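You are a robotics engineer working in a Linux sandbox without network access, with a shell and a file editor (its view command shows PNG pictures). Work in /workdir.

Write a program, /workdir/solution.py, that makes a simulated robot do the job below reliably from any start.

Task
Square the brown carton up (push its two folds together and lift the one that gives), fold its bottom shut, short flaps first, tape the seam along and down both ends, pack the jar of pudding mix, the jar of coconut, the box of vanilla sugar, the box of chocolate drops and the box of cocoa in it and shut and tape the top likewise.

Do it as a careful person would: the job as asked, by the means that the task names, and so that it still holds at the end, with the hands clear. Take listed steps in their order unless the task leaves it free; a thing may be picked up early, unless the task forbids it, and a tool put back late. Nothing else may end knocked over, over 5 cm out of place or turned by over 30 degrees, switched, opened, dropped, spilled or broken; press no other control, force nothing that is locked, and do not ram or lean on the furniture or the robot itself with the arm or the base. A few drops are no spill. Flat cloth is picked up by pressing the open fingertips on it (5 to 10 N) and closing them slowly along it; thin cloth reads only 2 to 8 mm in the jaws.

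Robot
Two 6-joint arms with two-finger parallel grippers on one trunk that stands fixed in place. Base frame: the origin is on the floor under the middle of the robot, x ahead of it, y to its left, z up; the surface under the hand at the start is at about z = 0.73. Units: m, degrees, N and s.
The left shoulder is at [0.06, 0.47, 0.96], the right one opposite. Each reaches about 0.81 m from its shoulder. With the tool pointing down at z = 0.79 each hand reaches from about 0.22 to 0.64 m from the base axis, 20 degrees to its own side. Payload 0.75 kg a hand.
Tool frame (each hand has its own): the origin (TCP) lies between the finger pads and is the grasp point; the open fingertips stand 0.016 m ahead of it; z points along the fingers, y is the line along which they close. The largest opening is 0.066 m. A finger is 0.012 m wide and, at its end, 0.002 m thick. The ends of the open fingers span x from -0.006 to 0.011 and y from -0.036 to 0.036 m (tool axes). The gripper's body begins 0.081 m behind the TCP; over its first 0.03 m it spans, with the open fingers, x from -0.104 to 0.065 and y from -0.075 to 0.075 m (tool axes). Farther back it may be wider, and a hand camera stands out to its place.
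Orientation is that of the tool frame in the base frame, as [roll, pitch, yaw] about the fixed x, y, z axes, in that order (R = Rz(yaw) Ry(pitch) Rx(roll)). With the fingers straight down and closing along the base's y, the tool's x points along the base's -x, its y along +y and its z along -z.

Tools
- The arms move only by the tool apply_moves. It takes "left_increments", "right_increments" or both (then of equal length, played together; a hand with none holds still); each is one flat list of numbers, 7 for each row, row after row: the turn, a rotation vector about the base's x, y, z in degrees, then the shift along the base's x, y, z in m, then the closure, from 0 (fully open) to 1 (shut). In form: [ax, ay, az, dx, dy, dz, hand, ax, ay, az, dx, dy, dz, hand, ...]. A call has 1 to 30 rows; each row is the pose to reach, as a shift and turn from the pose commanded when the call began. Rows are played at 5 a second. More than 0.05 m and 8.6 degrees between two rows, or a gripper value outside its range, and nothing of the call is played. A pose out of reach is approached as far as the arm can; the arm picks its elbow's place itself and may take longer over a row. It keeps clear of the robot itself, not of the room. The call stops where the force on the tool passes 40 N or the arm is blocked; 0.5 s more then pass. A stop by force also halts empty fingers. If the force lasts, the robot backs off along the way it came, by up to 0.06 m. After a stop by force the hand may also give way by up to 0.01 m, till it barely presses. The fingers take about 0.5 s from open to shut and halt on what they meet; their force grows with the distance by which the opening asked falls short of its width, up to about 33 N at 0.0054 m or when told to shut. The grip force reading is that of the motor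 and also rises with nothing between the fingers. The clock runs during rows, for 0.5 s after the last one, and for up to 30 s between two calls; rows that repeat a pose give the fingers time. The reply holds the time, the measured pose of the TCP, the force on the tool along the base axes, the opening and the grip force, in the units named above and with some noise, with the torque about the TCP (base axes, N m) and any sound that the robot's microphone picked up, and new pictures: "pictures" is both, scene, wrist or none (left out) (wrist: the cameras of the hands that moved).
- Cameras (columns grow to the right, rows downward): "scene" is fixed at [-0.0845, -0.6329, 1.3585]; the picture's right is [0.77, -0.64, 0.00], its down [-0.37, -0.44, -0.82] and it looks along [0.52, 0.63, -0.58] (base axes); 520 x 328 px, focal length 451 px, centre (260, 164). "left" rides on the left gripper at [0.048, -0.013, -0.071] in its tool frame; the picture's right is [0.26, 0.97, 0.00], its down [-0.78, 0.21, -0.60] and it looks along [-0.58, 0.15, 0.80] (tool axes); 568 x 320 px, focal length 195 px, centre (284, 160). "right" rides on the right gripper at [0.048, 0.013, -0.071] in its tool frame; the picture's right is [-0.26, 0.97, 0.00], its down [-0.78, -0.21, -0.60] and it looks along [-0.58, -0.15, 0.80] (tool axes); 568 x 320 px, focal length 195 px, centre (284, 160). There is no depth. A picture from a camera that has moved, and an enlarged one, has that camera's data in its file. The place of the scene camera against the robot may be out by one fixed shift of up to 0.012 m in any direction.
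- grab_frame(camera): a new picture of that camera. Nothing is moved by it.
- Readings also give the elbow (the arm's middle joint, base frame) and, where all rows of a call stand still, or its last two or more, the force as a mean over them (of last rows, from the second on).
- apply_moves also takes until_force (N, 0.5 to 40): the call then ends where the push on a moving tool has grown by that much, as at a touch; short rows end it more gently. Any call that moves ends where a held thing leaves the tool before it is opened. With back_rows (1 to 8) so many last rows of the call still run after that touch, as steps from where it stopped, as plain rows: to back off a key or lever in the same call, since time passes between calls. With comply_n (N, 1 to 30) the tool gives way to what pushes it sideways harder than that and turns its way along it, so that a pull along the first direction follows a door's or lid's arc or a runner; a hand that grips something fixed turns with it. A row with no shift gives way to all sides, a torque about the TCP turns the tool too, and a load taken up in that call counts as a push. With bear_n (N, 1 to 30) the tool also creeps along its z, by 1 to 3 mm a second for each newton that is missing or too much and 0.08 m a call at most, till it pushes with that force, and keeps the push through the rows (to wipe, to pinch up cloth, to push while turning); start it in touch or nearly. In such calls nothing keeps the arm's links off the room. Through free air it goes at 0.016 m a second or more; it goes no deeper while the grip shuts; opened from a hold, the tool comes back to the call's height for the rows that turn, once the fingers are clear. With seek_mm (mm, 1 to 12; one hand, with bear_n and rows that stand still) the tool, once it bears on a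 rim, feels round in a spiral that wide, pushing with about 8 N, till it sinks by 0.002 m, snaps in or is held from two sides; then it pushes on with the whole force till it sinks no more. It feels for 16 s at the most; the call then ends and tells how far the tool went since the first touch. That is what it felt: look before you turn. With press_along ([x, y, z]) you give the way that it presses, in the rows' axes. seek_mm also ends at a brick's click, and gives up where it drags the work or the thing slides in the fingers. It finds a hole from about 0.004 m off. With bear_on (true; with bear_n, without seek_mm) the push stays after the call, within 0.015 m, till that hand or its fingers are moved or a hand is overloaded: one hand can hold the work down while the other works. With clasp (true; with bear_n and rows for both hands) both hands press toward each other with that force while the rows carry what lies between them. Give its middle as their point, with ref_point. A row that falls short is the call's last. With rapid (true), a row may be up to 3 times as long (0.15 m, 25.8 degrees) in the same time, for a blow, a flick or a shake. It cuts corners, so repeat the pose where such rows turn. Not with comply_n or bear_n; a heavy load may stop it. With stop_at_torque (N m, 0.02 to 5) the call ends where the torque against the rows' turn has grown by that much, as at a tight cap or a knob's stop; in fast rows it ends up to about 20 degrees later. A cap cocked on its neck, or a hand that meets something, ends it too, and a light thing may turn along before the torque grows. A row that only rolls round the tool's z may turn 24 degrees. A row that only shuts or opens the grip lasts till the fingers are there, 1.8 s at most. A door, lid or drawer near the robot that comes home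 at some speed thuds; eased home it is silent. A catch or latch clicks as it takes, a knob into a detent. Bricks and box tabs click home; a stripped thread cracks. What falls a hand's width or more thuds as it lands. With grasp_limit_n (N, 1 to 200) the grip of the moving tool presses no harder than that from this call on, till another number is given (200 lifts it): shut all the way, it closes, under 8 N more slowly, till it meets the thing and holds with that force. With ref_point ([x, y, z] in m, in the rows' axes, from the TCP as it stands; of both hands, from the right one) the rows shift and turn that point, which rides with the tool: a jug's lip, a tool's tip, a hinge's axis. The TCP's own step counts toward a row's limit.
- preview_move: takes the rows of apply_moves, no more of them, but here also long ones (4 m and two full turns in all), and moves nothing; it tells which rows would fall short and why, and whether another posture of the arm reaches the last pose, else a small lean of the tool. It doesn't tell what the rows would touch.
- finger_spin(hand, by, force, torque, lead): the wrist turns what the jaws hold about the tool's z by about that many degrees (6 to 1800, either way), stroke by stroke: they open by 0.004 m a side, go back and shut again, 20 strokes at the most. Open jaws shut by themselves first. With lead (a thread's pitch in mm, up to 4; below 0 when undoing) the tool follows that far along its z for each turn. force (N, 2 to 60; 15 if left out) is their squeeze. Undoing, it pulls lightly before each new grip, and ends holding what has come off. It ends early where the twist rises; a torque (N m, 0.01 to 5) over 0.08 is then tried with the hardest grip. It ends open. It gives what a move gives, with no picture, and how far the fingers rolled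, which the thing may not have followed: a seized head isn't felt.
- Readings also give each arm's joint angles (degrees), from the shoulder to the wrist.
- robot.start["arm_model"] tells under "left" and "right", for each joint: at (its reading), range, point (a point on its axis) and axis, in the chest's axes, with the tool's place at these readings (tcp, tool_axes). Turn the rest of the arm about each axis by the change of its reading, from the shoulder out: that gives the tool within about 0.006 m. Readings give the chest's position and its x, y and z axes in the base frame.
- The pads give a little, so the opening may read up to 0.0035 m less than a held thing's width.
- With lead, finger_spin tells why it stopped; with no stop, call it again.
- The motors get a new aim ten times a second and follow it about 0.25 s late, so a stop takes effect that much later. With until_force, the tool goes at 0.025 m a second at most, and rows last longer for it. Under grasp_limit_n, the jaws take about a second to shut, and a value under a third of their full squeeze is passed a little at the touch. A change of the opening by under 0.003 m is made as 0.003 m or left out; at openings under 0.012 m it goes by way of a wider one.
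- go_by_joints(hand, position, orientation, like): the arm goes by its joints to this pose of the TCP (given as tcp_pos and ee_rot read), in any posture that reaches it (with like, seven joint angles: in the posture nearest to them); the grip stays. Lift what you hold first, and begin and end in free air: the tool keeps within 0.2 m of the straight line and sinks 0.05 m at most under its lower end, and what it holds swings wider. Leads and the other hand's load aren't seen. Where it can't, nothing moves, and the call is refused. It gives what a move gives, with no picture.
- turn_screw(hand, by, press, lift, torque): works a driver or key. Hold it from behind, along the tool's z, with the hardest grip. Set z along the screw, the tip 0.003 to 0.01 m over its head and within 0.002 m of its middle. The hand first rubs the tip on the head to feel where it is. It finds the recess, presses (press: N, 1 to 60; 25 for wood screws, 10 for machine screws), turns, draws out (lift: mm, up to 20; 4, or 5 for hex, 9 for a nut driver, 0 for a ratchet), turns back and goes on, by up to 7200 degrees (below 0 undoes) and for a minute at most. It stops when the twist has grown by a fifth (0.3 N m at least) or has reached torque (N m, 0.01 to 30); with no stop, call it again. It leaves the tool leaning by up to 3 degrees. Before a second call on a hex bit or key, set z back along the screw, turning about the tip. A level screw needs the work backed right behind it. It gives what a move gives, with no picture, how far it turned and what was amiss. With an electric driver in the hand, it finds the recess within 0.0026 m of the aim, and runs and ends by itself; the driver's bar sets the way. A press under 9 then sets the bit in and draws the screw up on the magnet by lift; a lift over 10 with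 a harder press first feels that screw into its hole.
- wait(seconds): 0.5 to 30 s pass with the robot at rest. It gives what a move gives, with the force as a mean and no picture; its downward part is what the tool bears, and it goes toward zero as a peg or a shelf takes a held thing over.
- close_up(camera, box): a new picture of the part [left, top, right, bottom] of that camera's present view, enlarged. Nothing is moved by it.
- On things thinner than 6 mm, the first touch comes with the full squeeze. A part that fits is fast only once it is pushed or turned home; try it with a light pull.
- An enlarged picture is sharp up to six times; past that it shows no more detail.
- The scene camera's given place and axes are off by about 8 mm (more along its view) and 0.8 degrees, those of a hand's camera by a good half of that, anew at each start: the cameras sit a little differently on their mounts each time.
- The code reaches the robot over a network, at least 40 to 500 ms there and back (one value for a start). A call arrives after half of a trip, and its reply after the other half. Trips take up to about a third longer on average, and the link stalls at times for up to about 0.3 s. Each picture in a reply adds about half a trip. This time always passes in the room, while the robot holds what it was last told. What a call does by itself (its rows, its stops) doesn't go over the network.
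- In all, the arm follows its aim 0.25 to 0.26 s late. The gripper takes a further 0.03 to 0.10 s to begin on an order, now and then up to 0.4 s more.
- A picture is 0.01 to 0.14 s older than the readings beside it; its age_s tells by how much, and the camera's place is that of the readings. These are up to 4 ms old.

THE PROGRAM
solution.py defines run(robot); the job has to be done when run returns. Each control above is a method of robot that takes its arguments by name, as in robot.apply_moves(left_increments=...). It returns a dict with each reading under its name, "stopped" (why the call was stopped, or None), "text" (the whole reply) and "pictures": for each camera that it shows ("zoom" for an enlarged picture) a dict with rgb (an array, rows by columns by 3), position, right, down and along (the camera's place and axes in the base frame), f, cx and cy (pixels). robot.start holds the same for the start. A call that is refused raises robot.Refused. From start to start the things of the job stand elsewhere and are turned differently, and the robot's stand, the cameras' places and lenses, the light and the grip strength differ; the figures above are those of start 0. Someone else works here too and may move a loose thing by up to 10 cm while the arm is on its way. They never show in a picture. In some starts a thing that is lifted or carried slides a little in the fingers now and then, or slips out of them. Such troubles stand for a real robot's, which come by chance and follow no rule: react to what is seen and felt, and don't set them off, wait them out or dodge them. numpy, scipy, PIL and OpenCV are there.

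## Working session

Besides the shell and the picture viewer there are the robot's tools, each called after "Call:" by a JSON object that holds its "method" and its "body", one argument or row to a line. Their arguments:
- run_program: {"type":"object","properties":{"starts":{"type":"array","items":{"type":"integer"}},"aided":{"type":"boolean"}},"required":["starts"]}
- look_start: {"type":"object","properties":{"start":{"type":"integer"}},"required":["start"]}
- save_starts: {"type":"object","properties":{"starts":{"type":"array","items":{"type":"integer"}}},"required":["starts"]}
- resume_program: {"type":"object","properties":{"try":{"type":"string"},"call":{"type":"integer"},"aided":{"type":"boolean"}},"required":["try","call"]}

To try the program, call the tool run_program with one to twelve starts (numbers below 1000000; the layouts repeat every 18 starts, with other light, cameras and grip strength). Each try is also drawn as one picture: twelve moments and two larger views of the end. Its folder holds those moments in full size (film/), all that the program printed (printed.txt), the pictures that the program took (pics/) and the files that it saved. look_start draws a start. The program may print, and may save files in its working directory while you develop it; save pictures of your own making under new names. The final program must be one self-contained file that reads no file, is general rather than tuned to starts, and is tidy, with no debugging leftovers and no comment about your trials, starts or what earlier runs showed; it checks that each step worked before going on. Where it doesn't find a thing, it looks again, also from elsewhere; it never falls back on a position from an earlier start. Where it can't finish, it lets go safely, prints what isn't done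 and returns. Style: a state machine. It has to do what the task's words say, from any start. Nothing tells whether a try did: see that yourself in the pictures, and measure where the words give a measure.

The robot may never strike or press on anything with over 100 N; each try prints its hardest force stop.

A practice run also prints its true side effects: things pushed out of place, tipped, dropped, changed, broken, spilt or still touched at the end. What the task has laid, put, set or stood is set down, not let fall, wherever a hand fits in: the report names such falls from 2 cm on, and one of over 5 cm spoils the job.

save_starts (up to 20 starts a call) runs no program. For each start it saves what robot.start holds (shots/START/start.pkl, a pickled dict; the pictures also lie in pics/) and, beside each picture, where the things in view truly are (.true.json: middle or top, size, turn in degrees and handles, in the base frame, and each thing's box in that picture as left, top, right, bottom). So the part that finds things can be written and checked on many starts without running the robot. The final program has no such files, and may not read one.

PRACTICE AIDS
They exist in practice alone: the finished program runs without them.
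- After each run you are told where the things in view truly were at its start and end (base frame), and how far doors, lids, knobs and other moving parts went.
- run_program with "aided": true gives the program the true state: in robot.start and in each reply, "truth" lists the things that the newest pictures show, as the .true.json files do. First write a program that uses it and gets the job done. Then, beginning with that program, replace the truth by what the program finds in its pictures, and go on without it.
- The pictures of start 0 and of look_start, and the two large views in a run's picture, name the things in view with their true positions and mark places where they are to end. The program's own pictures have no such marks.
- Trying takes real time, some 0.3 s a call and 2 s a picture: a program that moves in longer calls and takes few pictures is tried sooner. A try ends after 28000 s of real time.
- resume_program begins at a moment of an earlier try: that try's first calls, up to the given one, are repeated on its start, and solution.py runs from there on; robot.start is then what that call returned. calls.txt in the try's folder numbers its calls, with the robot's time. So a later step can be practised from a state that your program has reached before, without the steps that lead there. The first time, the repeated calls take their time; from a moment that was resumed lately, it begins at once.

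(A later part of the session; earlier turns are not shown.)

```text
truly, at the start (base frame, m): jar of pudding mix middle [0.489, 0.02, 0.763], turned -91.0 degrees; brown carton inside top [0.25, -0.155, 0.808], turned -88.0 degrees; jar of coconut middle [0.369, 0.117, 0.763], turned -114.0 degrees; box of vanilla sugar middle [0.352, 0.02, 0.748], turned -91.0 degrees; box of chocolate drops middle [0.548, 0.14, 0.749], turned 109.0 degrees; box of cocoa middle [0.339, 0.208, 0.761], turned -154.0 degrees; brown carton back top flap middle [0.389, -0.299, 0.741], turned to 0.0 degrees (shut 90.0, open 0.0); brown carton front top flap middle [0.383, -0.149, 0.732], turned to 0.0 degrees (shut 90.0, open 0.0); brown carton back wall middle [0.3, -0.303, 0.741], turned to 178.0 degrees (shut 90.0, open 0.0); brown carton left top flap middle [0.378, -0.114, 0.738], turned to 0.0 degrees (shut 90.0, open 0.0); brown carton left wall middle [0.293, -0.118, 0.738], turned to 2.0 degrees (shut 90.0, open 0.0); brown carton back bottom flap middle [0.212, -0.306, 0.741], turned to 0.0 degrees (shut 90.0, open 0.0); brown carton front bottom flap middle [0.205, -0.157, 0.732], turned to 0.0 degrees (shut 90.0, open 0.0); carton leaflet middle [0.637, -0.24, 0.863], turned -91.0 degrees; brown carton left bottom flap middle [0.208, -0.121, 0.738], turned to 0.0 degrees (shut 90.0, open 0.0)
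truly, at the end (base frame, m): brown carton middle [0.366, -0.192, 0.782], turned 149.0 degrees; red tape gun middle [0.473, -0.58, 0.759], turned -8.0 degrees; brown carton front top flap middle [0.386, -0.159, 0.833], turned to 90.2 degrees (shut 90.0, open 0.0); brown carton left top flap middle [0.467, -0.164, 0.829], turned to 90.0 degrees (shut 90.0, open 0.0); brown carton left wall middle [0.5, -0.183, 0.782], turned to 88.7 degrees (shut 90.0, open 0.0); brown carton right top flap middle [0.342, -0.087, 0.829], turned to 90.0 degrees (shut 90.0, open 0.0); brown carton back top flap middle [0.423, -0.092, 0.833], turned to 90.3 degrees (shut 90.0, open 0.0); carton leaflet middle [0.641, -0.239, 0.863], turned -92.0 degrees; brown carton right wall middle [0.308, -0.068, 0.782], turned to 88.7 degrees (shut 90.0, open 0.0); brown carton back wall middle [0.443, -0.059, 0.782], turned to 91.3 degrees (shut 90.0, open 0.0)
truly, parts that move: brown carton back top flap turns from 90 (shut) to 0 (open) degrees: 0 at the start, -75 to 90.4 on the way, 90.3 at the end; brown carton front top flap turns from 90 (shut) to 0 (open) degrees: 0 at the start, -77.1 to 90.3 on the way, 90.2 at the end; brown carton back wall turns from 90 (shut) to 0 (open) degrees: 178 at the start, 45 to 178 on the way, 91.3 at the end; brown carton left top flap turns from 90 (shut) to 0 (open) degrees: 0 at the start, -4.7 to 109.8 on the way, 90 at the end; brown carton left wall turns from 90 (shut) to 0 (open) degrees: 2 at the start, 2 to 135 on the way, 88.7 at the end; brown carton back bottom flap turns from 90 (shut) to 0 (open) degrees: 0 at the start, -7.4 to 90.8 on the way, 90 at the end; brown carton front bottom flap turns from 90 (shut) to 0 (open) degrees: 0 at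 the start, -4 to 90.3 on the way, 90 at the end; brown carton left bottom flap turns from 90 (shut) to 0 (open) degrees: 0 at the start, -6.9 to 132.4 on the way, 89.7 at the end
The carton is packed, shut and taped.

start 113: the program ran to its end; ended at 980 s after 522 calls; force stops 0; side effects: none; picture: runs/090_start113/film.png
truly, at the start (base frame, m): brown carton middle [0.363, -0.14, 0.732], turned -86.0 degrees; jar of pudding mix middle [0.359, 0.111, 0.763], turned -153.0 degrees; brown carton inside top [0.319, -0.143, 0.808], turned -86.0 degrees; jar of coconut middle [0.374, 0.202, 0.763], turned 153.0 degrees; box of vanilla sugar middle [0.48, 0.06, 0.748], turned -127.0 degrees; box of chocolate drops middle [0.502, 0.17, 0.749], turned -12.0 degrees; box of cocoa middle [0.506, 0.253, 0.761], turned -93.0 degrees; brown carton back top flap middle [0.461, -0.284, 0.741], turned to 0.0 degrees (shut 90.0, open 0.0); brown carton back wall middle [0.373, -0.29, 0.741], turned to 178.0 degrees (shut 90.0, open 0.0); brown carton front top flap middle [0.452, -0.134, 0.732], turned to 0.0 degrees (shut 90.0, open 0.0); brown carton left top flap middle [0.446, -0.099, 0.738], turned to 0.0 degrees (shut 90.0, open 0.0); brown carton left wall middle [0.361, -0.105, 0.738], turned to 2.0 degrees (shut 90.0, open 0.0); brown carton back bottom flap middle [0.284, -0.295, 0.741], turned to 0.0 degrees (shut 90.0, open 0.0); brown carton front bottom flap middle [0.274, -0.146, 0.732], turned to 0.0 degrees (shut 90.0, open 0.0); brown carton left bottom flap middle [0.276, -0.11, 0.738], turned to 0.0 degrees (shut 90.0, open 0.0); carton leaflet middle [0.712, -0.16, 0.863], turned -98.0 degrees
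truly, at the end (base frame, m): brown carton middle [0.368, -0.204, 0.782], turned 147.0 degrees; red tape gun middle [0.468, -0.52, 0.759], turned 7.0 degrees; brown carton front top flap middle [0.389, -0.172, 0.833], turned to 90.2 degrees (shut 90.0, open 0.0); brown carton left top flap middle [0.468, -0.179, 0.829], turned to 90.0 degrees (shut 90.0, open 0.0); brown carton left wall middle [0.501, -0.198, 0.782], turned to 87.6 degrees (shut 90.0, open 0.0); brown carton right top flap middle [0.346, -0.096, 0.829], turned to 90.0 degrees (shut 90.0, open 0.0); brown carton back top flap middle [0.426, -0.103, 0.833], turned to 90.3 degrees (shut 90.0, open 0.0); brown carton right wall middle [0.313, -0.077, 0.782], turned to 87.6 degrees (shut 90.0, open 0.0); brown carton back wall middle [0.446, -0.071, 0.782], turned to 92.4 degrees (shut 90.0, open 0.0)
truly, parts that move: brown carton back top flap turns from 90 (shut) to 0 (open) degrees: 0 at the start, -75.7 to 90.5 on the way, 90.3 at the end; brown carton back wall turns from 90 (shut) to 0 (open) degrees: 178 at the start, 45 to 178 on the way, 92.4 at the end; brown carton front top flap turns from 90 (shut) to 0 (open) degrees: 0 at the start, -74.5 to 90.3 on the way, 90.2 at the end; brown carton left top flap turns from 90 (shut) to 0 (open) degrees: 0 at the start, -5.3 to 110.9 on the way, 90 at the end; brown carton left wall turns from 90 (shut) to 0 (open) degrees: 2 at the start, 2 to 135 on the way, 87.6 at the end; brown carton back bottom flap turns from 90 (shut) to 0 (open) degrees: 0 at the start, -8.6 to 90.5 on the way, 90 at the end; brown carton front bottom flap turns from 90 (shut) to 0 (open) degrees: 0 at the start, -4.6 to 90.3 on the way, 90 at the end; brown carton left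 bottom flap turns from 90 (shut) to 0 (open) degrees: 0 at the start, -6.4 to 132.4 on the way, 89.7 at the end
The carton is packed, shut and taped.

start 115: the program ran to its end; ended at 1075 s after 550 calls; force stops 0; side effects: none; picture: runs/090_start115/film.png
truly, at the start (base frame, m): brown carton middle [0.42, -0.304, 0.732], turned -117.0 degrees; jar of pudding mix middle [0.548, 0.126, 0.763], turned -38.0 degrees; brown carton inside top [0.38, -0.284, 0.808], turned -117.0 degrees; jar of coconut middle [0.451, 0.047, 0.763], turned 145.0 degrees; box of vanilla sugar middle [0.618, -0.118, 0.748], turned 135.0 degrees; box of chocolate drops middle [0.367, 0.157, 0.749], turned -112.0 degrees; box of cocoa middle [0.375, -0.092, 0.761], turned -116.0 degrees; brown carton left bottom flap middle [0.359, -0.235, 0.738], turned to 0.0 degrees (shut 90.0, open 0.0); brown carton back wall middle [0.353, -0.438, 0.741], turned to 178.0 degrees (shut 90.0, open 0.0); brown carton back top flap middle [0.432, -0.478, 0.741], turned to 0.0 degrees (shut 90.0, open 0.0); brown carton left wall middle [0.435, -0.273, 0.738], turned to 2.0 degrees (shut 90.0, open 0.0); brown carton back bottom flap middle [0.273, -0.398, 0.741], turned to 0.0 degrees (shut 90.0, open 0.0); brown carton front bottom flap middle [0.34, -0.264, 0.732], turned to 0.0 degrees (shut 90.0, open 0.0); brown carton front top flap middle [0.499, -0.344, 0.732], turned to 0.0 degrees (shut 90.0, open 0.0); brown carton left top flap middle [0.511, -0.311, 0.738], turned to 0.0 degrees (shut 90.0, open 0.0)
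truly, at the end (base frame, m): brown carton middle [0.365, -0.195, 0.782], turned 146.0 degrees; brown carton front top flap middle [0.386, -0.164, 0.833], turned to 90.2 degrees (shut 90.0, open 0.0); brown carton left wall middle [0.498, -0.191, 0.782], turned to 87.7 degrees (shut 90.0, open 0.0); brown carton right top flap middle [0.344, -0.088, 0.829], turned to 90.0 degrees (shut 90.0, open 0.0); brown carton back top flap middle [0.424, -0.096, 0.833], turned to 90.3 degrees (shut 90.0, open 0.0); red tape gun middle [0.567, -0.693, 0.759], turned 12.0 degrees; brown carton right wall middle [0.311, -0.068, 0.782], turned to 87.7 degrees (shut 90.0, open 0.0); brown carton back wall middle [0.445, -0.064, 0.782], turned to 92.3 degrees (shut 90.0, open 0.0)
truly, parts that move: brown carton left bottom flap turns from 90 (shut) to 0 (open) degrees: 0 at the start, -9 to 132 on the way, 89.7 at the end; brown carton back wall turns from 90 (shut) to 0 (open) degrees: 178 at the start, 45 to 178 on the way, 92.3 at the end; brown carton back top flap turns from 90 (shut) to 0 (open) degrees: 0 at the start, -81.2 to 90.4 on the way, 90.3 at the end; brown carton left wall turns from 90 (shut) to 0 (open) degrees: 2 at the start, 2 to 135 on the way, 87.7 at the end; brown carton back bottom flap turns from 90 (shut) to 0 (open) degrees: 0 at the start, -7.7 to 90.5 on the way, 90 at the end; brown carton front bottom flap turns from 90 (shut) to 0 (open) degrees: 0 at the start, -4.9 to 90.3 on the way, 90 at the end; brown carton front top flap turns from 90 (shut) to 0 (open) degrees: 0 at the start, -74 to 90.3 on the way, 90.2 at the end; brown carton left top flap turns from 90 (shut) to 0 (open) degrees: 0 at the start, -5.3 to 110.2 on the way, 90 at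 the end
The carton is packed, shut and taped.

start 117: the program ran to its end; ended at 1009 s after 549 calls; force stops 0; side effects: none; picture: runs/090_start117/film.png
truly, at the start (base frame, m): brown carton middle [0.487, -0.117, 0.732], turned -103.0 degrees; jar of pudding mix middle [0.441, 0.078, 0.763], turned 50.0 degrees; brown carton inside top [0.444, -0.107, 0.808], turned -103.0 degrees; jar of coconut middle [0.34, 0.119, 0.763], turned -102.0 degrees; box of vanilla sugar middle [0.616, 0.265, 0.748], turned -158.0 degrees; box of chocolate drops middle [0.614, 0.135, 0.749], turned -172.0 degrees; box of cocoa middle [0.508, 0.234, 0.761], turned 6.0 degrees; brown carton front bottom flap middle [0.401, -0.096, 0.732], turned to 0.0 degrees (shut 90.0, open 0.0); brown carton left bottom flap middle [0.413, -0.063, 0.738], turned to 0.0 degrees (shut 90.0, open 0.0); brown carton back bottom flap middle [0.366, -0.242, 0.741], turned to 0.0 degrees (shut 90.0, open 0.0); brown carton left wall middle [0.496, -0.083, 0.738], turned to 2.0 degrees (shut 90.0, open 0.0); brown carton back wall middle [0.453, -0.263, 0.741], turned to 178.0 degrees (shut 90.0, open 0.0); brown carton left top flap middle [0.578, -0.103, 0.738], turned to 0.0 degrees (shut 90.0, open 0.0); brown carton front top flap middle [0.574, -0.138, 0.732], turned to 0.0 degrees (shut 90.0, open 0.0); brown carton back top flap middle [0.539, -0.283, 0.741], turned to 0.0 degrees (shut 90.0, open 0.0)
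truly, at the end (base frame, m): brown carton middle [0.373, -0.201, 0.782], turned 149.0 degrees; red tape gun middle [0.459, -0.497, 0.759], turned 14.0 degrees; brown carton front top flap middle [0.392, -0.169, 0.833], turned to 90.3 degrees (shut 90.0, open 0.0); brown carton left top flap middle [0.472, -0.173, 0.829], turned to 90.0 degrees (shut 90.0, open 0.0); brown carton left wall middle [0.506, -0.191, 0.782], turned to 87.7 degrees (shut 90.0, open 0.0); brown carton right top flap middle [0.347, -0.095, 0.829], turned to 90.0 degrees (shut 90.0, open 0.0); brown carton back top flap middle [0.427, -0.099, 0.833], turned to 90.3 degrees (shut 90.0, open 0.0); brown carton right wall middle [0.314, -0.077, 0.782], turned to 87.7 degrees (shut 90.0, open 0.0); brown carton back wall middle [0.447, -0.067, 0.782], turned to 92.3 degrees (shut 90.0, open 0.0)
truly, parts that move: brown carton front bottom flap turns from 90 (shut) to 0 (open) degrees: 0 at the start, -5.2 to 90.3 on the way, 90 at the end; brown carton left bottom flap turns from 90 (shut) to 0 (open) degrees: 0 at the start, -7.6 to 132 on the way, 89.7 at the end; brown carton back bottom flap turns from 90 (shut) to 0 (open) degrees: 0 at the start, -8.4 to 90.6 on the way, 90 at the end; brown carton left wall turns from 90 (shut) to 0 (open) degrees: 2 at the start, 2 to 135 on the way, 87.7 at the end; brown carton back wall turns from 90 (shut) to 0 (open) degrees: 178 at the start, 45 to 178 on the way, 92.3 at the end; brown carton left top flap turns from 90 (shut) to 0 (open) degrees: 0 at the start, -5.2 to 110.2 on the way, 90 at the end; brown carton front top flap turns from 90 (shut) to 0 (open) degrees: 0 at the start, -75.8 to 90.3 on the way, 90.3 at the end; brown carton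 back top flap turns from 90 (shut) to 0 (open) degrees: 0 at the start, -77.2 to 90.6 on the way, 90.3 at the end
clear: the box of vanilla sugar is not in the fingers
The carton is packed, shut and taped.

start 118: the program ran to its end; ended at 368 s after 210 calls; force stops 0; side effects: none; picture: runs/090_start118/film.png
truly, at the start (base frame, m): jar of pudding mix middle [0.298, 0.097, 0.763], turned -29.0 degrees; brown carton inside top [0.277, -0.145, 0.808], turned -74.0 degrees; jar of coconut middle [0.477, 0.241, 0.763], turned 162.0 degrees; box of vanilla sugar middle [0.518, 0.142, 0.748], turned 174.0 degrees; box of chocolate drops middle [0.368, 0.21, 0.749], turned 81.0 degrees; box of cocoa middle [0.458, 0.059, 0.761], turned 12.0 degrees; brown carton left wall middle [0.31, -0.1, 0.738], turned to 2.0 degrees (shut 90.0, open 0.0); brown carton left top flap middle [0.392, -0.077, 0.738], turned to 0.0 degrees (shut 90.0, open 0.0); brown carton front top flap middle [0.405, -0.11, 0.732], turned to 0.0 degrees (shut 90.0, open 0.0); brown carton left bottom flap middle [0.228, -0.122, 0.738], turned to 0.0 degrees (shut 90.0, open 0.0); brown carton front bottom flap middle [0.234, -0.157, 0.732], turned to 0.0 degrees (shut 90.0, open 0.0); brown carton back wall middle [0.36, -0.278, 0.741], turned to 178.0 degrees (shut 90.0, open 0.0); brown carton back top flap middle [0.445, -0.254, 0.741], turned to 0.0 degrees (shut 90.0, open 0.0); brown carton back bottom flap middle [0.274, -0.302, 0.741], turned to 0.0 degrees (shut 90.0, open 0.0); red tape gun middle [0.426, -0.463, 0.759], turned 10.0 degrees
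truly, at the end (base frame, m): jar of pudding mix middle [0.319, 0.299, 0.763], turned -4.0 degrees; brown carton inside top [0.374, -0.062, 0.808], turned -90.0 degrees; box of vanilla sugar middle [0.58, 0.395, 0.748], turned -157.0 degrees; box of chocolate drops middle [0.479, 0.356, 0.749], turned 107.0 degrees; red tape gun middle [0.426, -0.463, 0.759], turned 10.0 degrees; brown carton right bottom flap middle [0.334, -0.247, 0.734], turned to 0.0 degrees (shut 90.0, open 0.0); brown carton right wall middle [0.419, -0.247, 0.734], turned to 2.0 degrees (shut 90.0, open 0.0); brown carton back bottom flap middle [0.33, -0.212, 0.741], turned to 0.0 degrees (shut 90.0, open 0.0); brown carton back wall middle [0.419, -0.212, 0.741], turned to 178.0 degrees (shut 90.0, open 0.0); brown carton back top flap middle [0.508, -0.211, 0.741], turned to 0.0 degrees (shut 90.0, open 0.0)
truly, parts that move: brown carton left wall turns from 90 (shut) to 0 (open) degrees: 2 at the start, 2 to 2 on the way, 2 at the end; brown carton left top flap turns from 90 (shut) to 0 (open) degrees: 0 at the start, 0 to 0 on the way, 0 at the end; brown carton front top flap turns from 90 (shut) to 0 (open) degrees: 0 at the start, 0 to 0.1 on the way, 0.1 at the end; brown carton left bottom flap turns from 90 (shut) to 0 (open) degrees: 0 at the start, 0 to 0 on the way, 0 at the end; brown carton front bottom flap turns from 90 (shut) to 0 (open) degrees: 0 at the start, 0 to 0.1 on the way, 0.1 at the end; brown carton back wall turns from 90 (shut) to 0 (open) degrees: 178 at the start, 178 to 178 on the way, 178 at the end; brown carton back top flap turns from 90 (shut) to 0 (open) degrees: 0 at the start, 0 to 0 on the way, 0 at the end; brown carton back bottom flap turns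 from 90 (shut) to 0 (open) degrees: 0 at the start, 0 to 0 on the way, 0 at the end
pry: a pose was out of reach
pry: a pose was out of reach
pry: a pose was out of reach
pry: a pose was out of reach
pry: a pose was out of reach
pry: a pose was out of reach
Not done: squaring the carton up, shutting the bottom, taping the bottom, packing the jar of pudding mix, packing the jar of coconut, packing the box of vanilla sugar, packing the box of chocolate drops, packing the box of cocoa, shutting the top, taping the top

start 119: the program ran to its end; ended at 1114 s after 533 calls; force stops 0; side effects: none; picture: runs/090_start119/film.png
truly, at the start (base frame, m): brown carton middle [0.473, -0.099, 0.732], turned -81.0 degrees; jar of pudding mix middle [0.426, 0.075, 0.763], turned 3.0 degrees; brown carton inside top [0.429, -0.106, 0.808], turned -81.0 degrees; jar of coconut middle [0.547, 0.086, 0.763], turned -21.0 degrees; box of vanilla sugar middle [0.337, 0.169, 0.748], turned 10.0 degrees; box of chocolate drops middle [0.513, 0.186, 0.749], turned -19.0 degrees; box of cocoa middle [0.358, 0.283, 0.761], turned -49.0 degrees; brown carton left bottom flap middle [0.383, -0.078, 0.738], turned to 0.0 degrees (shut 90.0, open 0.0); brown carton front bottom flap middle [0.385, -0.114, 0.732], turned to 0.0 degrees (shut 90.0, open 0.0); brown carton left wall middle [0.467, -0.064, 0.738], turned to 2.0 degrees (shut 90.0, open 0.0); brown carton back bottom flap middle [0.41, -0.262, 0.741], turned to 0.0 degrees (shut 90.0, open 0.0); brown carton left top flap middle [0.551, -0.05, 0.738], turned to 0.0 degrees (shut 90.0, open 0.0); brown carton back wall middle [0.497, -0.247, 0.741], turned to 178.0 degrees (shut 90.0, open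 0.0); brown carton front top flap middle [0.56, -0.084, 0.732], turned to 0.0 degrees (shut 90.0, open 0.0)
truly, at the end (base frame, m): brown carton middle [0.378, -0.2, 0.782], turned 148.0 degrees; red tape gun middle [0.462, -0.535, 0.759], turned 9.0 degrees; brown carton front top flap middle [0.399, -0.168, 0.833], turned to 90.2 degrees (shut 90.0, open 0.0); brown carton left top flap middle [0.479, -0.174, 0.829], turned to 90.0 degrees (shut 90.0, open 0.0); brown carton left wall middle [0.512, -0.194, 0.782], turned to 87.8 degrees (shut 90.0, open 0.0); brown carton right top flap middle [0.355, -0.093, 0.829], turned to 90.0 degrees (shut 90.0, open 0.0); brown carton back top flap middle [0.435, -0.1, 0.833], turned to 90.3 degrees (shut 90.0, open 0.0); brown carton right wall middle [0.322, -0.074, 0.782], turned to 87.8 degrees (shut 90.0, open 0.0); brown carton back wall middle [0.456, -0.068, 0.782], turned to 92.2 degrees (shut 90.0, open 0.0)
truly, parts that move: brown carton left bottom flap turns from 90 (shut) to 0 (open) degrees: 0 at the start, -10.2 to 132 on the way, 89.7 at the end; brown carton front bottom flap turns from 90 (shut) to 0 (open) degrees: 0 at the start, -3.1 to 90.3 on the way, 90 at the end; brown carton left wall turns from 90 (shut) to 0 (open) degrees: 2 at the start, 2 to 135 on the way, 87.8 at the end; brown carton back bottom flap turns from 90 (shut) to 0 (open) degrees: 0 at the start, -9.9 to 90.6 on the way, 90 at the end; brown carton left top flap turns from 90 (shut) to 0 (open) degrees: 0 at the start, -5.7 to 109.7 on the way, 90 at the end; brown carton back wall turns from 90 (shut) to 0 (open) degrees: 178 at the start, 45 to 178 on the way, 92.2 at the end; brown carton front top flap turns from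 90 (shut) to 0 (open) degrees: 0 at the start, -79.3 to 90.3 on the way, 90.2 at the end; brown carton back top flap turns from 90 (shut) to 0 (open) degrees: 0 at the start, -81.2 to 90.7 on the way, 90.3 at the end
clear: the box of chocolate drops is not in the fingers
The carton is packed, shut and taped.

start 121: the program ran to its end; ended at 1038 s after 560 calls; force stops 0; side effects: none; picture: runs/090_start121/film.png
truly, at the start (base frame, m): brown carton middle [0.357, -0.221, 0.732], turned -65.0 degrees; jar of pudding mix middle [0.447, 0.21, 0.763], turned 8.0 degrees; brown carton inside top [0.316, -0.24, 0.808], turned -65.0 degrees; jar of coconut middle [0.365, 0.203, 0.763], turned 172.0 degrees; box of vanilla sugar middle [0.324, -0.023, 0.748], turned 168.0 degrees; box of chocolate drops middle [0.446, 0.015, 0.749], turned 99.0 degrees; box of cocoa middle [0.564, 0.204, 0.761], turned -123.0 degrees; brown carton back wall middle [0.42, -0.357, 0.741], turned to 178.0 degrees (shut 90.0, open 0.0); brown carton back bottom flap middle [0.339, -0.395, 0.741], turned to 0.0 degrees (shut 90.0, open 0.0); brown carton back top flap middle [0.501, -0.32, 0.741], turned to 0.0 degrees (shut 90.0, open 0.0); brown carton left top flap middle [0.419, -0.154, 0.738], turned to 0.0 degrees (shut 90.0, open 0.0); brown carton left wall middle [0.342, -0.189, 0.738], turned to 2.0 degrees (shut 90.0, open 0.0); brown carton front bottom flap middle [0.276, -0.259, 0.732], turned to 0.0 degrees (shut 90.0, open 0.0); brown carton front top flap middle [0.437, -0.184, 0.732], turned to 0.0 degrees (shut 90.0, open 0.0); brown carton left bottom flap middle [0.265, -0.225, 0.738], turned to 0.0 degrees (shut 90.0, open 0.0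); red tape gun middle [0.446, -0.644, 0.759], turned -1.0 degrees
truly, at the end (base frame, m): brown carton middle [0.366, -0.2, 0.782], turned 148.0 degrees; brown carton front top flap middle [0.386, -0.167, 0.833], turned to 90.2 degrees (shut 90.0, open 0.0); red tape gun middle [0.45, -0.648, 0.759], turned -2.0 degrees; brown carton right top flap middle [0.341, -0.093, 0.829], turned to 90.0 degrees (shut 90.0, open 0.0); brown carton back top flap middle [0.421, -0.098, 0.833], turned to 90.3 degrees (shut 90.0, open 0.0); brown carton right wall middle [0.308, -0.074, 0.782], turned to 87.6 degrees (shut 90.0, open 0.0); brown carton back wall middle [0.441, -0.066, 0.782], turned to 92.4 degrees (shut 90.0, open 0.0)
truly, parts that move: brown carton back wall turns from 90 (shut) to 0 (open) degrees: 178 at the start, 45 to 178 on the way, 92.4 at the end; brown carton back bottom flap turns from 90 (shut) to 0 (open) degrees: 0 at the start, -9.2 to 90.5 on the way, 90 at the end; brown carton back top flap turns from 90 (shut) to 0 (open) degrees: 0 at the start, -76 to 90.6 on the way, 90.3 at the end; brown carton left top flap turns from 90 (shut) to 0 (open) degrees: 0 at the start, -5.3 to 110.4 on the way, 90 at the end; brown carton left wall turns from 90 (shut) to 0 (open) degrees: 2 at the start, 2 to 135 on the way, 87.6 at the end; brown carton front bottom flap turns from 90 (shut) to 0 (open) degrees: 0 at the start, -4.2 to 90.3 on the way, 90.1 at the end; brown carton front top flap turns from 90 (shut) to 0 (open) degrees: 0 at the start, -75.5 to 90.3 on the way, 90.2 at the end; brown carton left bottom flap turns from 90 (shut) to 0 (open) degrees: 0 at the start, -9.1 to 132.2 on the way, 89.7 at the end
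pack: stopped in row 5 (left hand): the held thing left the tool; the commanded pose is now the measured one
The carton is packed, shut and taped.

start 122: the program ran to its end; ended at 1124 s after 553 calls; force stops 0; side effects: none; picture: runs/090_start122/film.png
truly, at the start (base frame, m): brown carton middle [0.375, -0.265, 0.732], turned -90.0 degrees; jar of pudding mix middle [0.285, -0.05, 0.763], turned -92.0 degrees; brown carton inside top [0.33, -0.265, 0.808], turned -90.0 degrees; jar of coconut middle [0.34, 0.114, 0.763], turned 56.0 degrees; box of vanilla sugar middle [0.369, -0.027, 0.748], turned 87.0 degrees; box of chocolate drops middle [0.535, -0.139, 0.749], turned -98.0 degrees; box of cocoa middle [0.517, 0.082, 0.761], turned 113.0 degrees; brown carton back wall middle [0.375, -0.415, 0.741], turned to 178.0 degrees (shut 90.0, open 0.0); brown carton left wall middle [0.375, -0.23, 0.738], turned to 2.0 degrees (shut 90.0, open 0.0); brown carton back top flap middle [0.464, -0.415, 0.741], turned to 0.0 degrees (shut 90.0, open 0.0); brown carton back bottom flap middle [0.286, -0.415, 0.741], turned to 0.0 degrees (shut 90.0, open 0.0); brown carton left bottom flap middle [0.29, -0.23, 0.738], turned to 0.0 degrees (shut 90.0, open 0.0); brown carton left top flap middle [0.46, -0.23, 0.738], turned to 0.0 degrees (shut 90.0, open 0.0); brown carton front top flap middle [0.464, -0.265, 0.732], turned to 0.0 degrees (shut 90.0, open 0.0); brown carton front bottom flap middle [0.286, -0.265, 0.732], turned to 0.0 degrees (shut 90.0, open 0.0); carton leaflet middle [0.704, -0.34, 0.863], turned -90.0 degrees
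truly, at the end (base frame, m): brown carton middle [0.371, -0.199, 0.782], turned 146.0 degrees; brown carton front top flap middle [0.392, -0.167, 0.833], turned to 90.2 degrees (shut 90.0, open 0.0); brown carton left top flap middle [0.473, -0.177, 0.829], turned to 90.0 degrees (shut 90.0, open 0.0); red tape gun middle [0.407, -0.685, 0.759], turned 9.0 degrees; brown carton left wall middle [0.505, -0.197, 0.782], turned to 88.4 degrees (shut 90.0, open 0.0); brown carton right top flap middle [0.352, -0.092, 0.829], turned to 90.0 degrees (shut 90.0, open 0.0); brown carton back top flap middle [0.433, -0.101, 0.833], turned to 90.3 degrees (shut 90.0, open 0.0); carton leaflet middle [0.704, -0.34, 0.863], turned -90.0 degrees; brown carton right wall middle [0.32, -0.071, 0.782], turned to 88.4 degrees (shut 90.0, open 0.0); brown carton back wall middle [0.454, -0.07, 0.782], turned to 91.6 degrees (shut 90.0, open 0.0)
truly, parts that move: brown carton back wall turns from 90 (shut) to 0 (open) degrees: 178 at the start, 45 to 178 on the way, 91.6 at the end; brown carton left wall turns from 90 (shut) to 0 (open) degrees: 2 at the start, 2 to 135 on the way, 88.4 at the end; brown carton back top flap turns from 90 (shut) to 0 (open) degrees: 0 at the start, -75.5 to 90.5 on the way, 90.3 at the end; brown carton back bottom flap turns from 90 (shut) to 0 (open) degrees: 0 at the start, -8.3 to 90.7 on the way, 90 at the end; brown carton left bottom flap turns from 90 (shut) to 0 (open) degrees: 0 at the start, -7.5 to 132.3 on the way, 89.7 at the end; brown carton left top flap turns from 90 (shut) to 0 (open) degrees: 0 at the start, -5 to 110.3 on the way, 90 at the end; brown carton front top flap turns from 90 (shut) to 0 (open) degrees: 0 at the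 start, -75 to 90.3 on the way, 90.2 at the end; brown carton front bottom flap turns from 90 (shut) to 0 (open) degrees: 0 at the start, -2.2 to 90.3 on the way, 90 at the end
The carton is packed, shut and taped.

start 124: the program ran to its end; ended at 1076 s after 529 calls; force stops 0; side effects: none; picture: runs/090_start124/film.png
truly, at the start (base frame, m): brown carton middle [0.367, -0.149, 0.732], turned -74.0 degrees; jar of pudding mix middle [0.379, 0.284, 0.763], turned 124.0 degrees; brown carton inside top [0.324, -0.161, 0.808], turned -74.0 degrees; jar of coconut middle [0.593, 0.089, 0.763], turned 61.0 degrees; box of vanilla sugar middle [0.339, 0.138, 0.748], turned -152.0 degrees; box of chocolate drops middle [0.44, 0.167, 0.749], turned 174.0 degrees; box of cocoa middle [0.463, 0.086, 0.761], turned 128.0 degrees; brown carton left bottom flap middle [0.276, -0.138, 0.738], turned to 0.0 degrees (shut 90.0, open 0.0); brown carton left wall middle [0.358, -0.115, 0.738], turned to 2.0 degrees (shut 90.0, open 0.0); brown carton front bottom flap middle [0.282, -0.173, 0.732], turned to 0.0 degrees (shut 90.0, open 0.0); brown carton left top flap middle [0.44, -0.093, 0.738], turned to 0.0 degrees (shut 90.0, open 0.0); brown carton front top flap middle [0.453, -0.125, 0.732], turned to 0.0 degrees (shut 90.0, open 0.0); brown carton back bottom flap middle [0.322, -0.317, 0.741], turned to 0.0 degrees (shut 90.0, open 0.0); brown carton back wall middle [0.407, -0.294, 0.741], turned to 178.0 degrees (shut 90.0, open 0.0); brown carton back top flap middle [0.493, -0.27, 0.741], turned to 0.0 degrees (shut 90.0, open 0.0)
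truly, at the end (base frame, m): brown carton middle [0.367, -0.202, 0.782], turned 148.0 degrees; brown carton front top flap middle [0.388, -0.169, 0.833], turned to 90.2 degrees (shut 90.0, open 0.0); brown carton left top flap middle [0.467, -0.176, 0.829], turned to 90.0 degrees (shut 90.0, open 0.0); red tape gun middle [0.561, -0.54, 0.759], turned 2.0 degrees; brown carton left wall middle [0.5, -0.195, 0.782], turned to 87.8 degrees (shut 90.0, open 0.0); brown carton right top flap middle [0.344, -0.095, 0.829], turned to 90.0 degrees (shut 90.0, open 0.0); brown carton back top flap middle [0.424, -0.101, 0.833], turned to 90.3 degrees (shut 90.0, open 0.0); brown carton right wall middle [0.311, -0.076, 0.782], turned to 87.8 degrees (shut 90.0, open 0.0); brown carton back wall middle [0.444, -0.069, 0.782], turned to 92.2 degrees (shut 90.0, open 0.0)
truly, parts that move: brown carton left bottom flap turns from 90 (shut) to 0 (open) degrees: 0 at the start, -7.6 to 132.3 on the way, 89.7 at the end; brown carton left wall turns from 90 (shut) to 0 (open) degrees: 2 at the start, 2 to 135 on the way, 87.8 at the end; brown carton front bottom flap turns from 90 (shut) to 0 (open) degrees: 0 at the start, -4.1 to 90.3 on the way, 90.1 at the end; brown carton left top flap turns from 90 (shut) to 0 (open) degrees: 0 at the start, -5 to 110.8 on the way, 90 at the end; brown carton front top flap turns from 90 (shut) to 0 (open) degrees: 0 at the start, -76.5 to 90.3 on the way, 90.2 at the end; brown carton back bottom flap turns from 90 (shut) to 0 (open) degrees: 0 at the start, -9.1 to 90.6 on the way, 90 at the end; brown carton back wall turns from 90 (shut) to 0 (open) degrees: 178 at the start, 45 to 178 on the way, 92.2 at the end; brown carton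 back top flap turns from 90 (shut) to 0 (open) degrees: 0 at the start, -74.3 to 90.6 on the way, 90.3 at the end
The carton is packed, shut and taped.
```

```bash
cd /workdir && ls && wc -l src/*.py solution.py && ls runs | tail -15
```

```text
__pycache__
base.py
build.py
calx.pkl
ck
ck_old
col.npz
col.py
d19.pkl
dev.py
e1.py
ed.py
exp.py
exp_topple.py
fake.py
fit.py
hooks.py
kin.py
last.sh
lay.py
lg.sh
log1.pkl
lv.sh
m.png
mont.py
nav.py
off.py
old064.py
old065.py
out.sh
pics
pnp.pkl
rig.py
runs
shots
sm.sh
solution.py
src
src_078
src_082
src_085
src_089
st.py
start0
t1.py
t10.py
t11.py
t12.py
t13.py
t14.py
t15.py
t16.py
t17.py
t18.py
t19.py
t2.py
t20.py
t21.py
t22.py
t23.py
t24.py
t25.py
t26.py
t27.py
t28.py
t29.py
t3.py
t30.py
t31.py
t32.py
t33.py
t34.py
t35.py
t36.py
t37.py
t38.py
t39.py
t4.py
t40.py
t41.py
t42.py
t43.py
t44.py
t45.py
t46.py
t5.py
t50.py
t51.py
t52.py
t53.py
t54.py
t55.py
t56.py
t57.py
t58.py
t59.py
t6.py
t60.py
t61.py
t62.py
t63.py
t64.py
t65.py
t66.py
t67.py
t68.py
t7.py
t70.py
t71.py
t72.py
t73.py
t74.py
t75.py
t8.py
t9.py
t_ed.py
tp.py
view
vis.py
zm.py
   273 src/a_geom.py
   277 src/b_rig.py
   621 src/c_vis.py
  1063 src/d_job.py
     2 src/z_run.py
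  2214 solution.py
  4450 total
089_start49
089_start51
089_start53
090_start108
090_start109
090_start110
090_start111
090_start113
090_start115
090_start117
090_start118
090_start119
090_start121
090_start122
090_start124
```

```bash
cd /workdir && cat runs/090_start118/printed.txt | head -40; wc -l runs/090_start118/calls.txt; cut -c1-260 runs/090_start118/calls.txt | tail -60
```

```text
pry: a pose was out of reach
pry: a pose was out of reach
pry: a pose was out of reach
pry: a pose was out of reach
pry: a pose was out of reach
pry: a pose was out of reach
Not done: squaring the carton up, shutting the bottom, taping the bottom, packing the jar of pudding mix, packing the jar of coconut, packing the box of vanilla sugar, packing the box of chocolate drops, packing the box of cocoa, shutting the top, taping the top
210 runs/090_start118/calls.txt
151 286.8 s apply_moves
152 287.1 s grab_frame
153 287.5 s grab_frame
154 288.0 s grab_frame
155 289.2 s apply_moves
156 289.5 s grab_frame
157 289.9 s grab_frame
158 290.4 s grab_frame
159 294.5 s apply_moves
160 295.6 s apply_moves
161 297.4 s apply_moves
162 299.2 s apply_moves
163 300.2 s go_by_joints
164 301.2 s go_by_joints
165 304.9 s apply_moves
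166 305.2 s grab_frame
167 305.6 s grab_frame
168 306.0 s grab_frame
169 307.3 s apply_moves
170 307.6 s grab_frame
171 308.0 s grab_frame
172 308.4 s grab_frame
173 312.5 s apply_moves
174 313.7 s apply_moves
175 315.5 s apply_moves
176 317.2 s apply_moves
177 319.0 s apply_moves
178 320.1 s go_by_joints
179 321.1 s go_by_joints
180 325.1 s apply_moves
181 325.4 s grab_frame
182 325.8 s grab_frame
183 326.2 s grab_frame
184 327.7 s apply_moves
185 328.0 s grab_frame
186 328.4 s grab_frame
187 328.9 s grab_frame
188 333.0 s apply_moves
189 334.3 s apply_moves
190 336.1 s apply_moves
191 337.8 s apply_moves
192 339.6 s apply_moves
193 340.7 s go_by_joints
194 341.7 s go_by_joints
195 346.1 s apply_moves
196 346.4 s grab_frame
197 346.8 s grab_frame
198 347.2 s grab_frame
199 348.7 s apply_moves
200 349.0 s grab_frame
201 349.4 s grab_frame
202 349.9 s grab_frame
203 353.7 s apply_moves
204 354.9 s apply_moves
205 356.7 s apply_moves
206 358.5 s apply_moves
207 359.5 s go_by_joints
208 360.5 s go_by_joints
209 365.3 s apply_moves
210 367.7 s apply_moves
```

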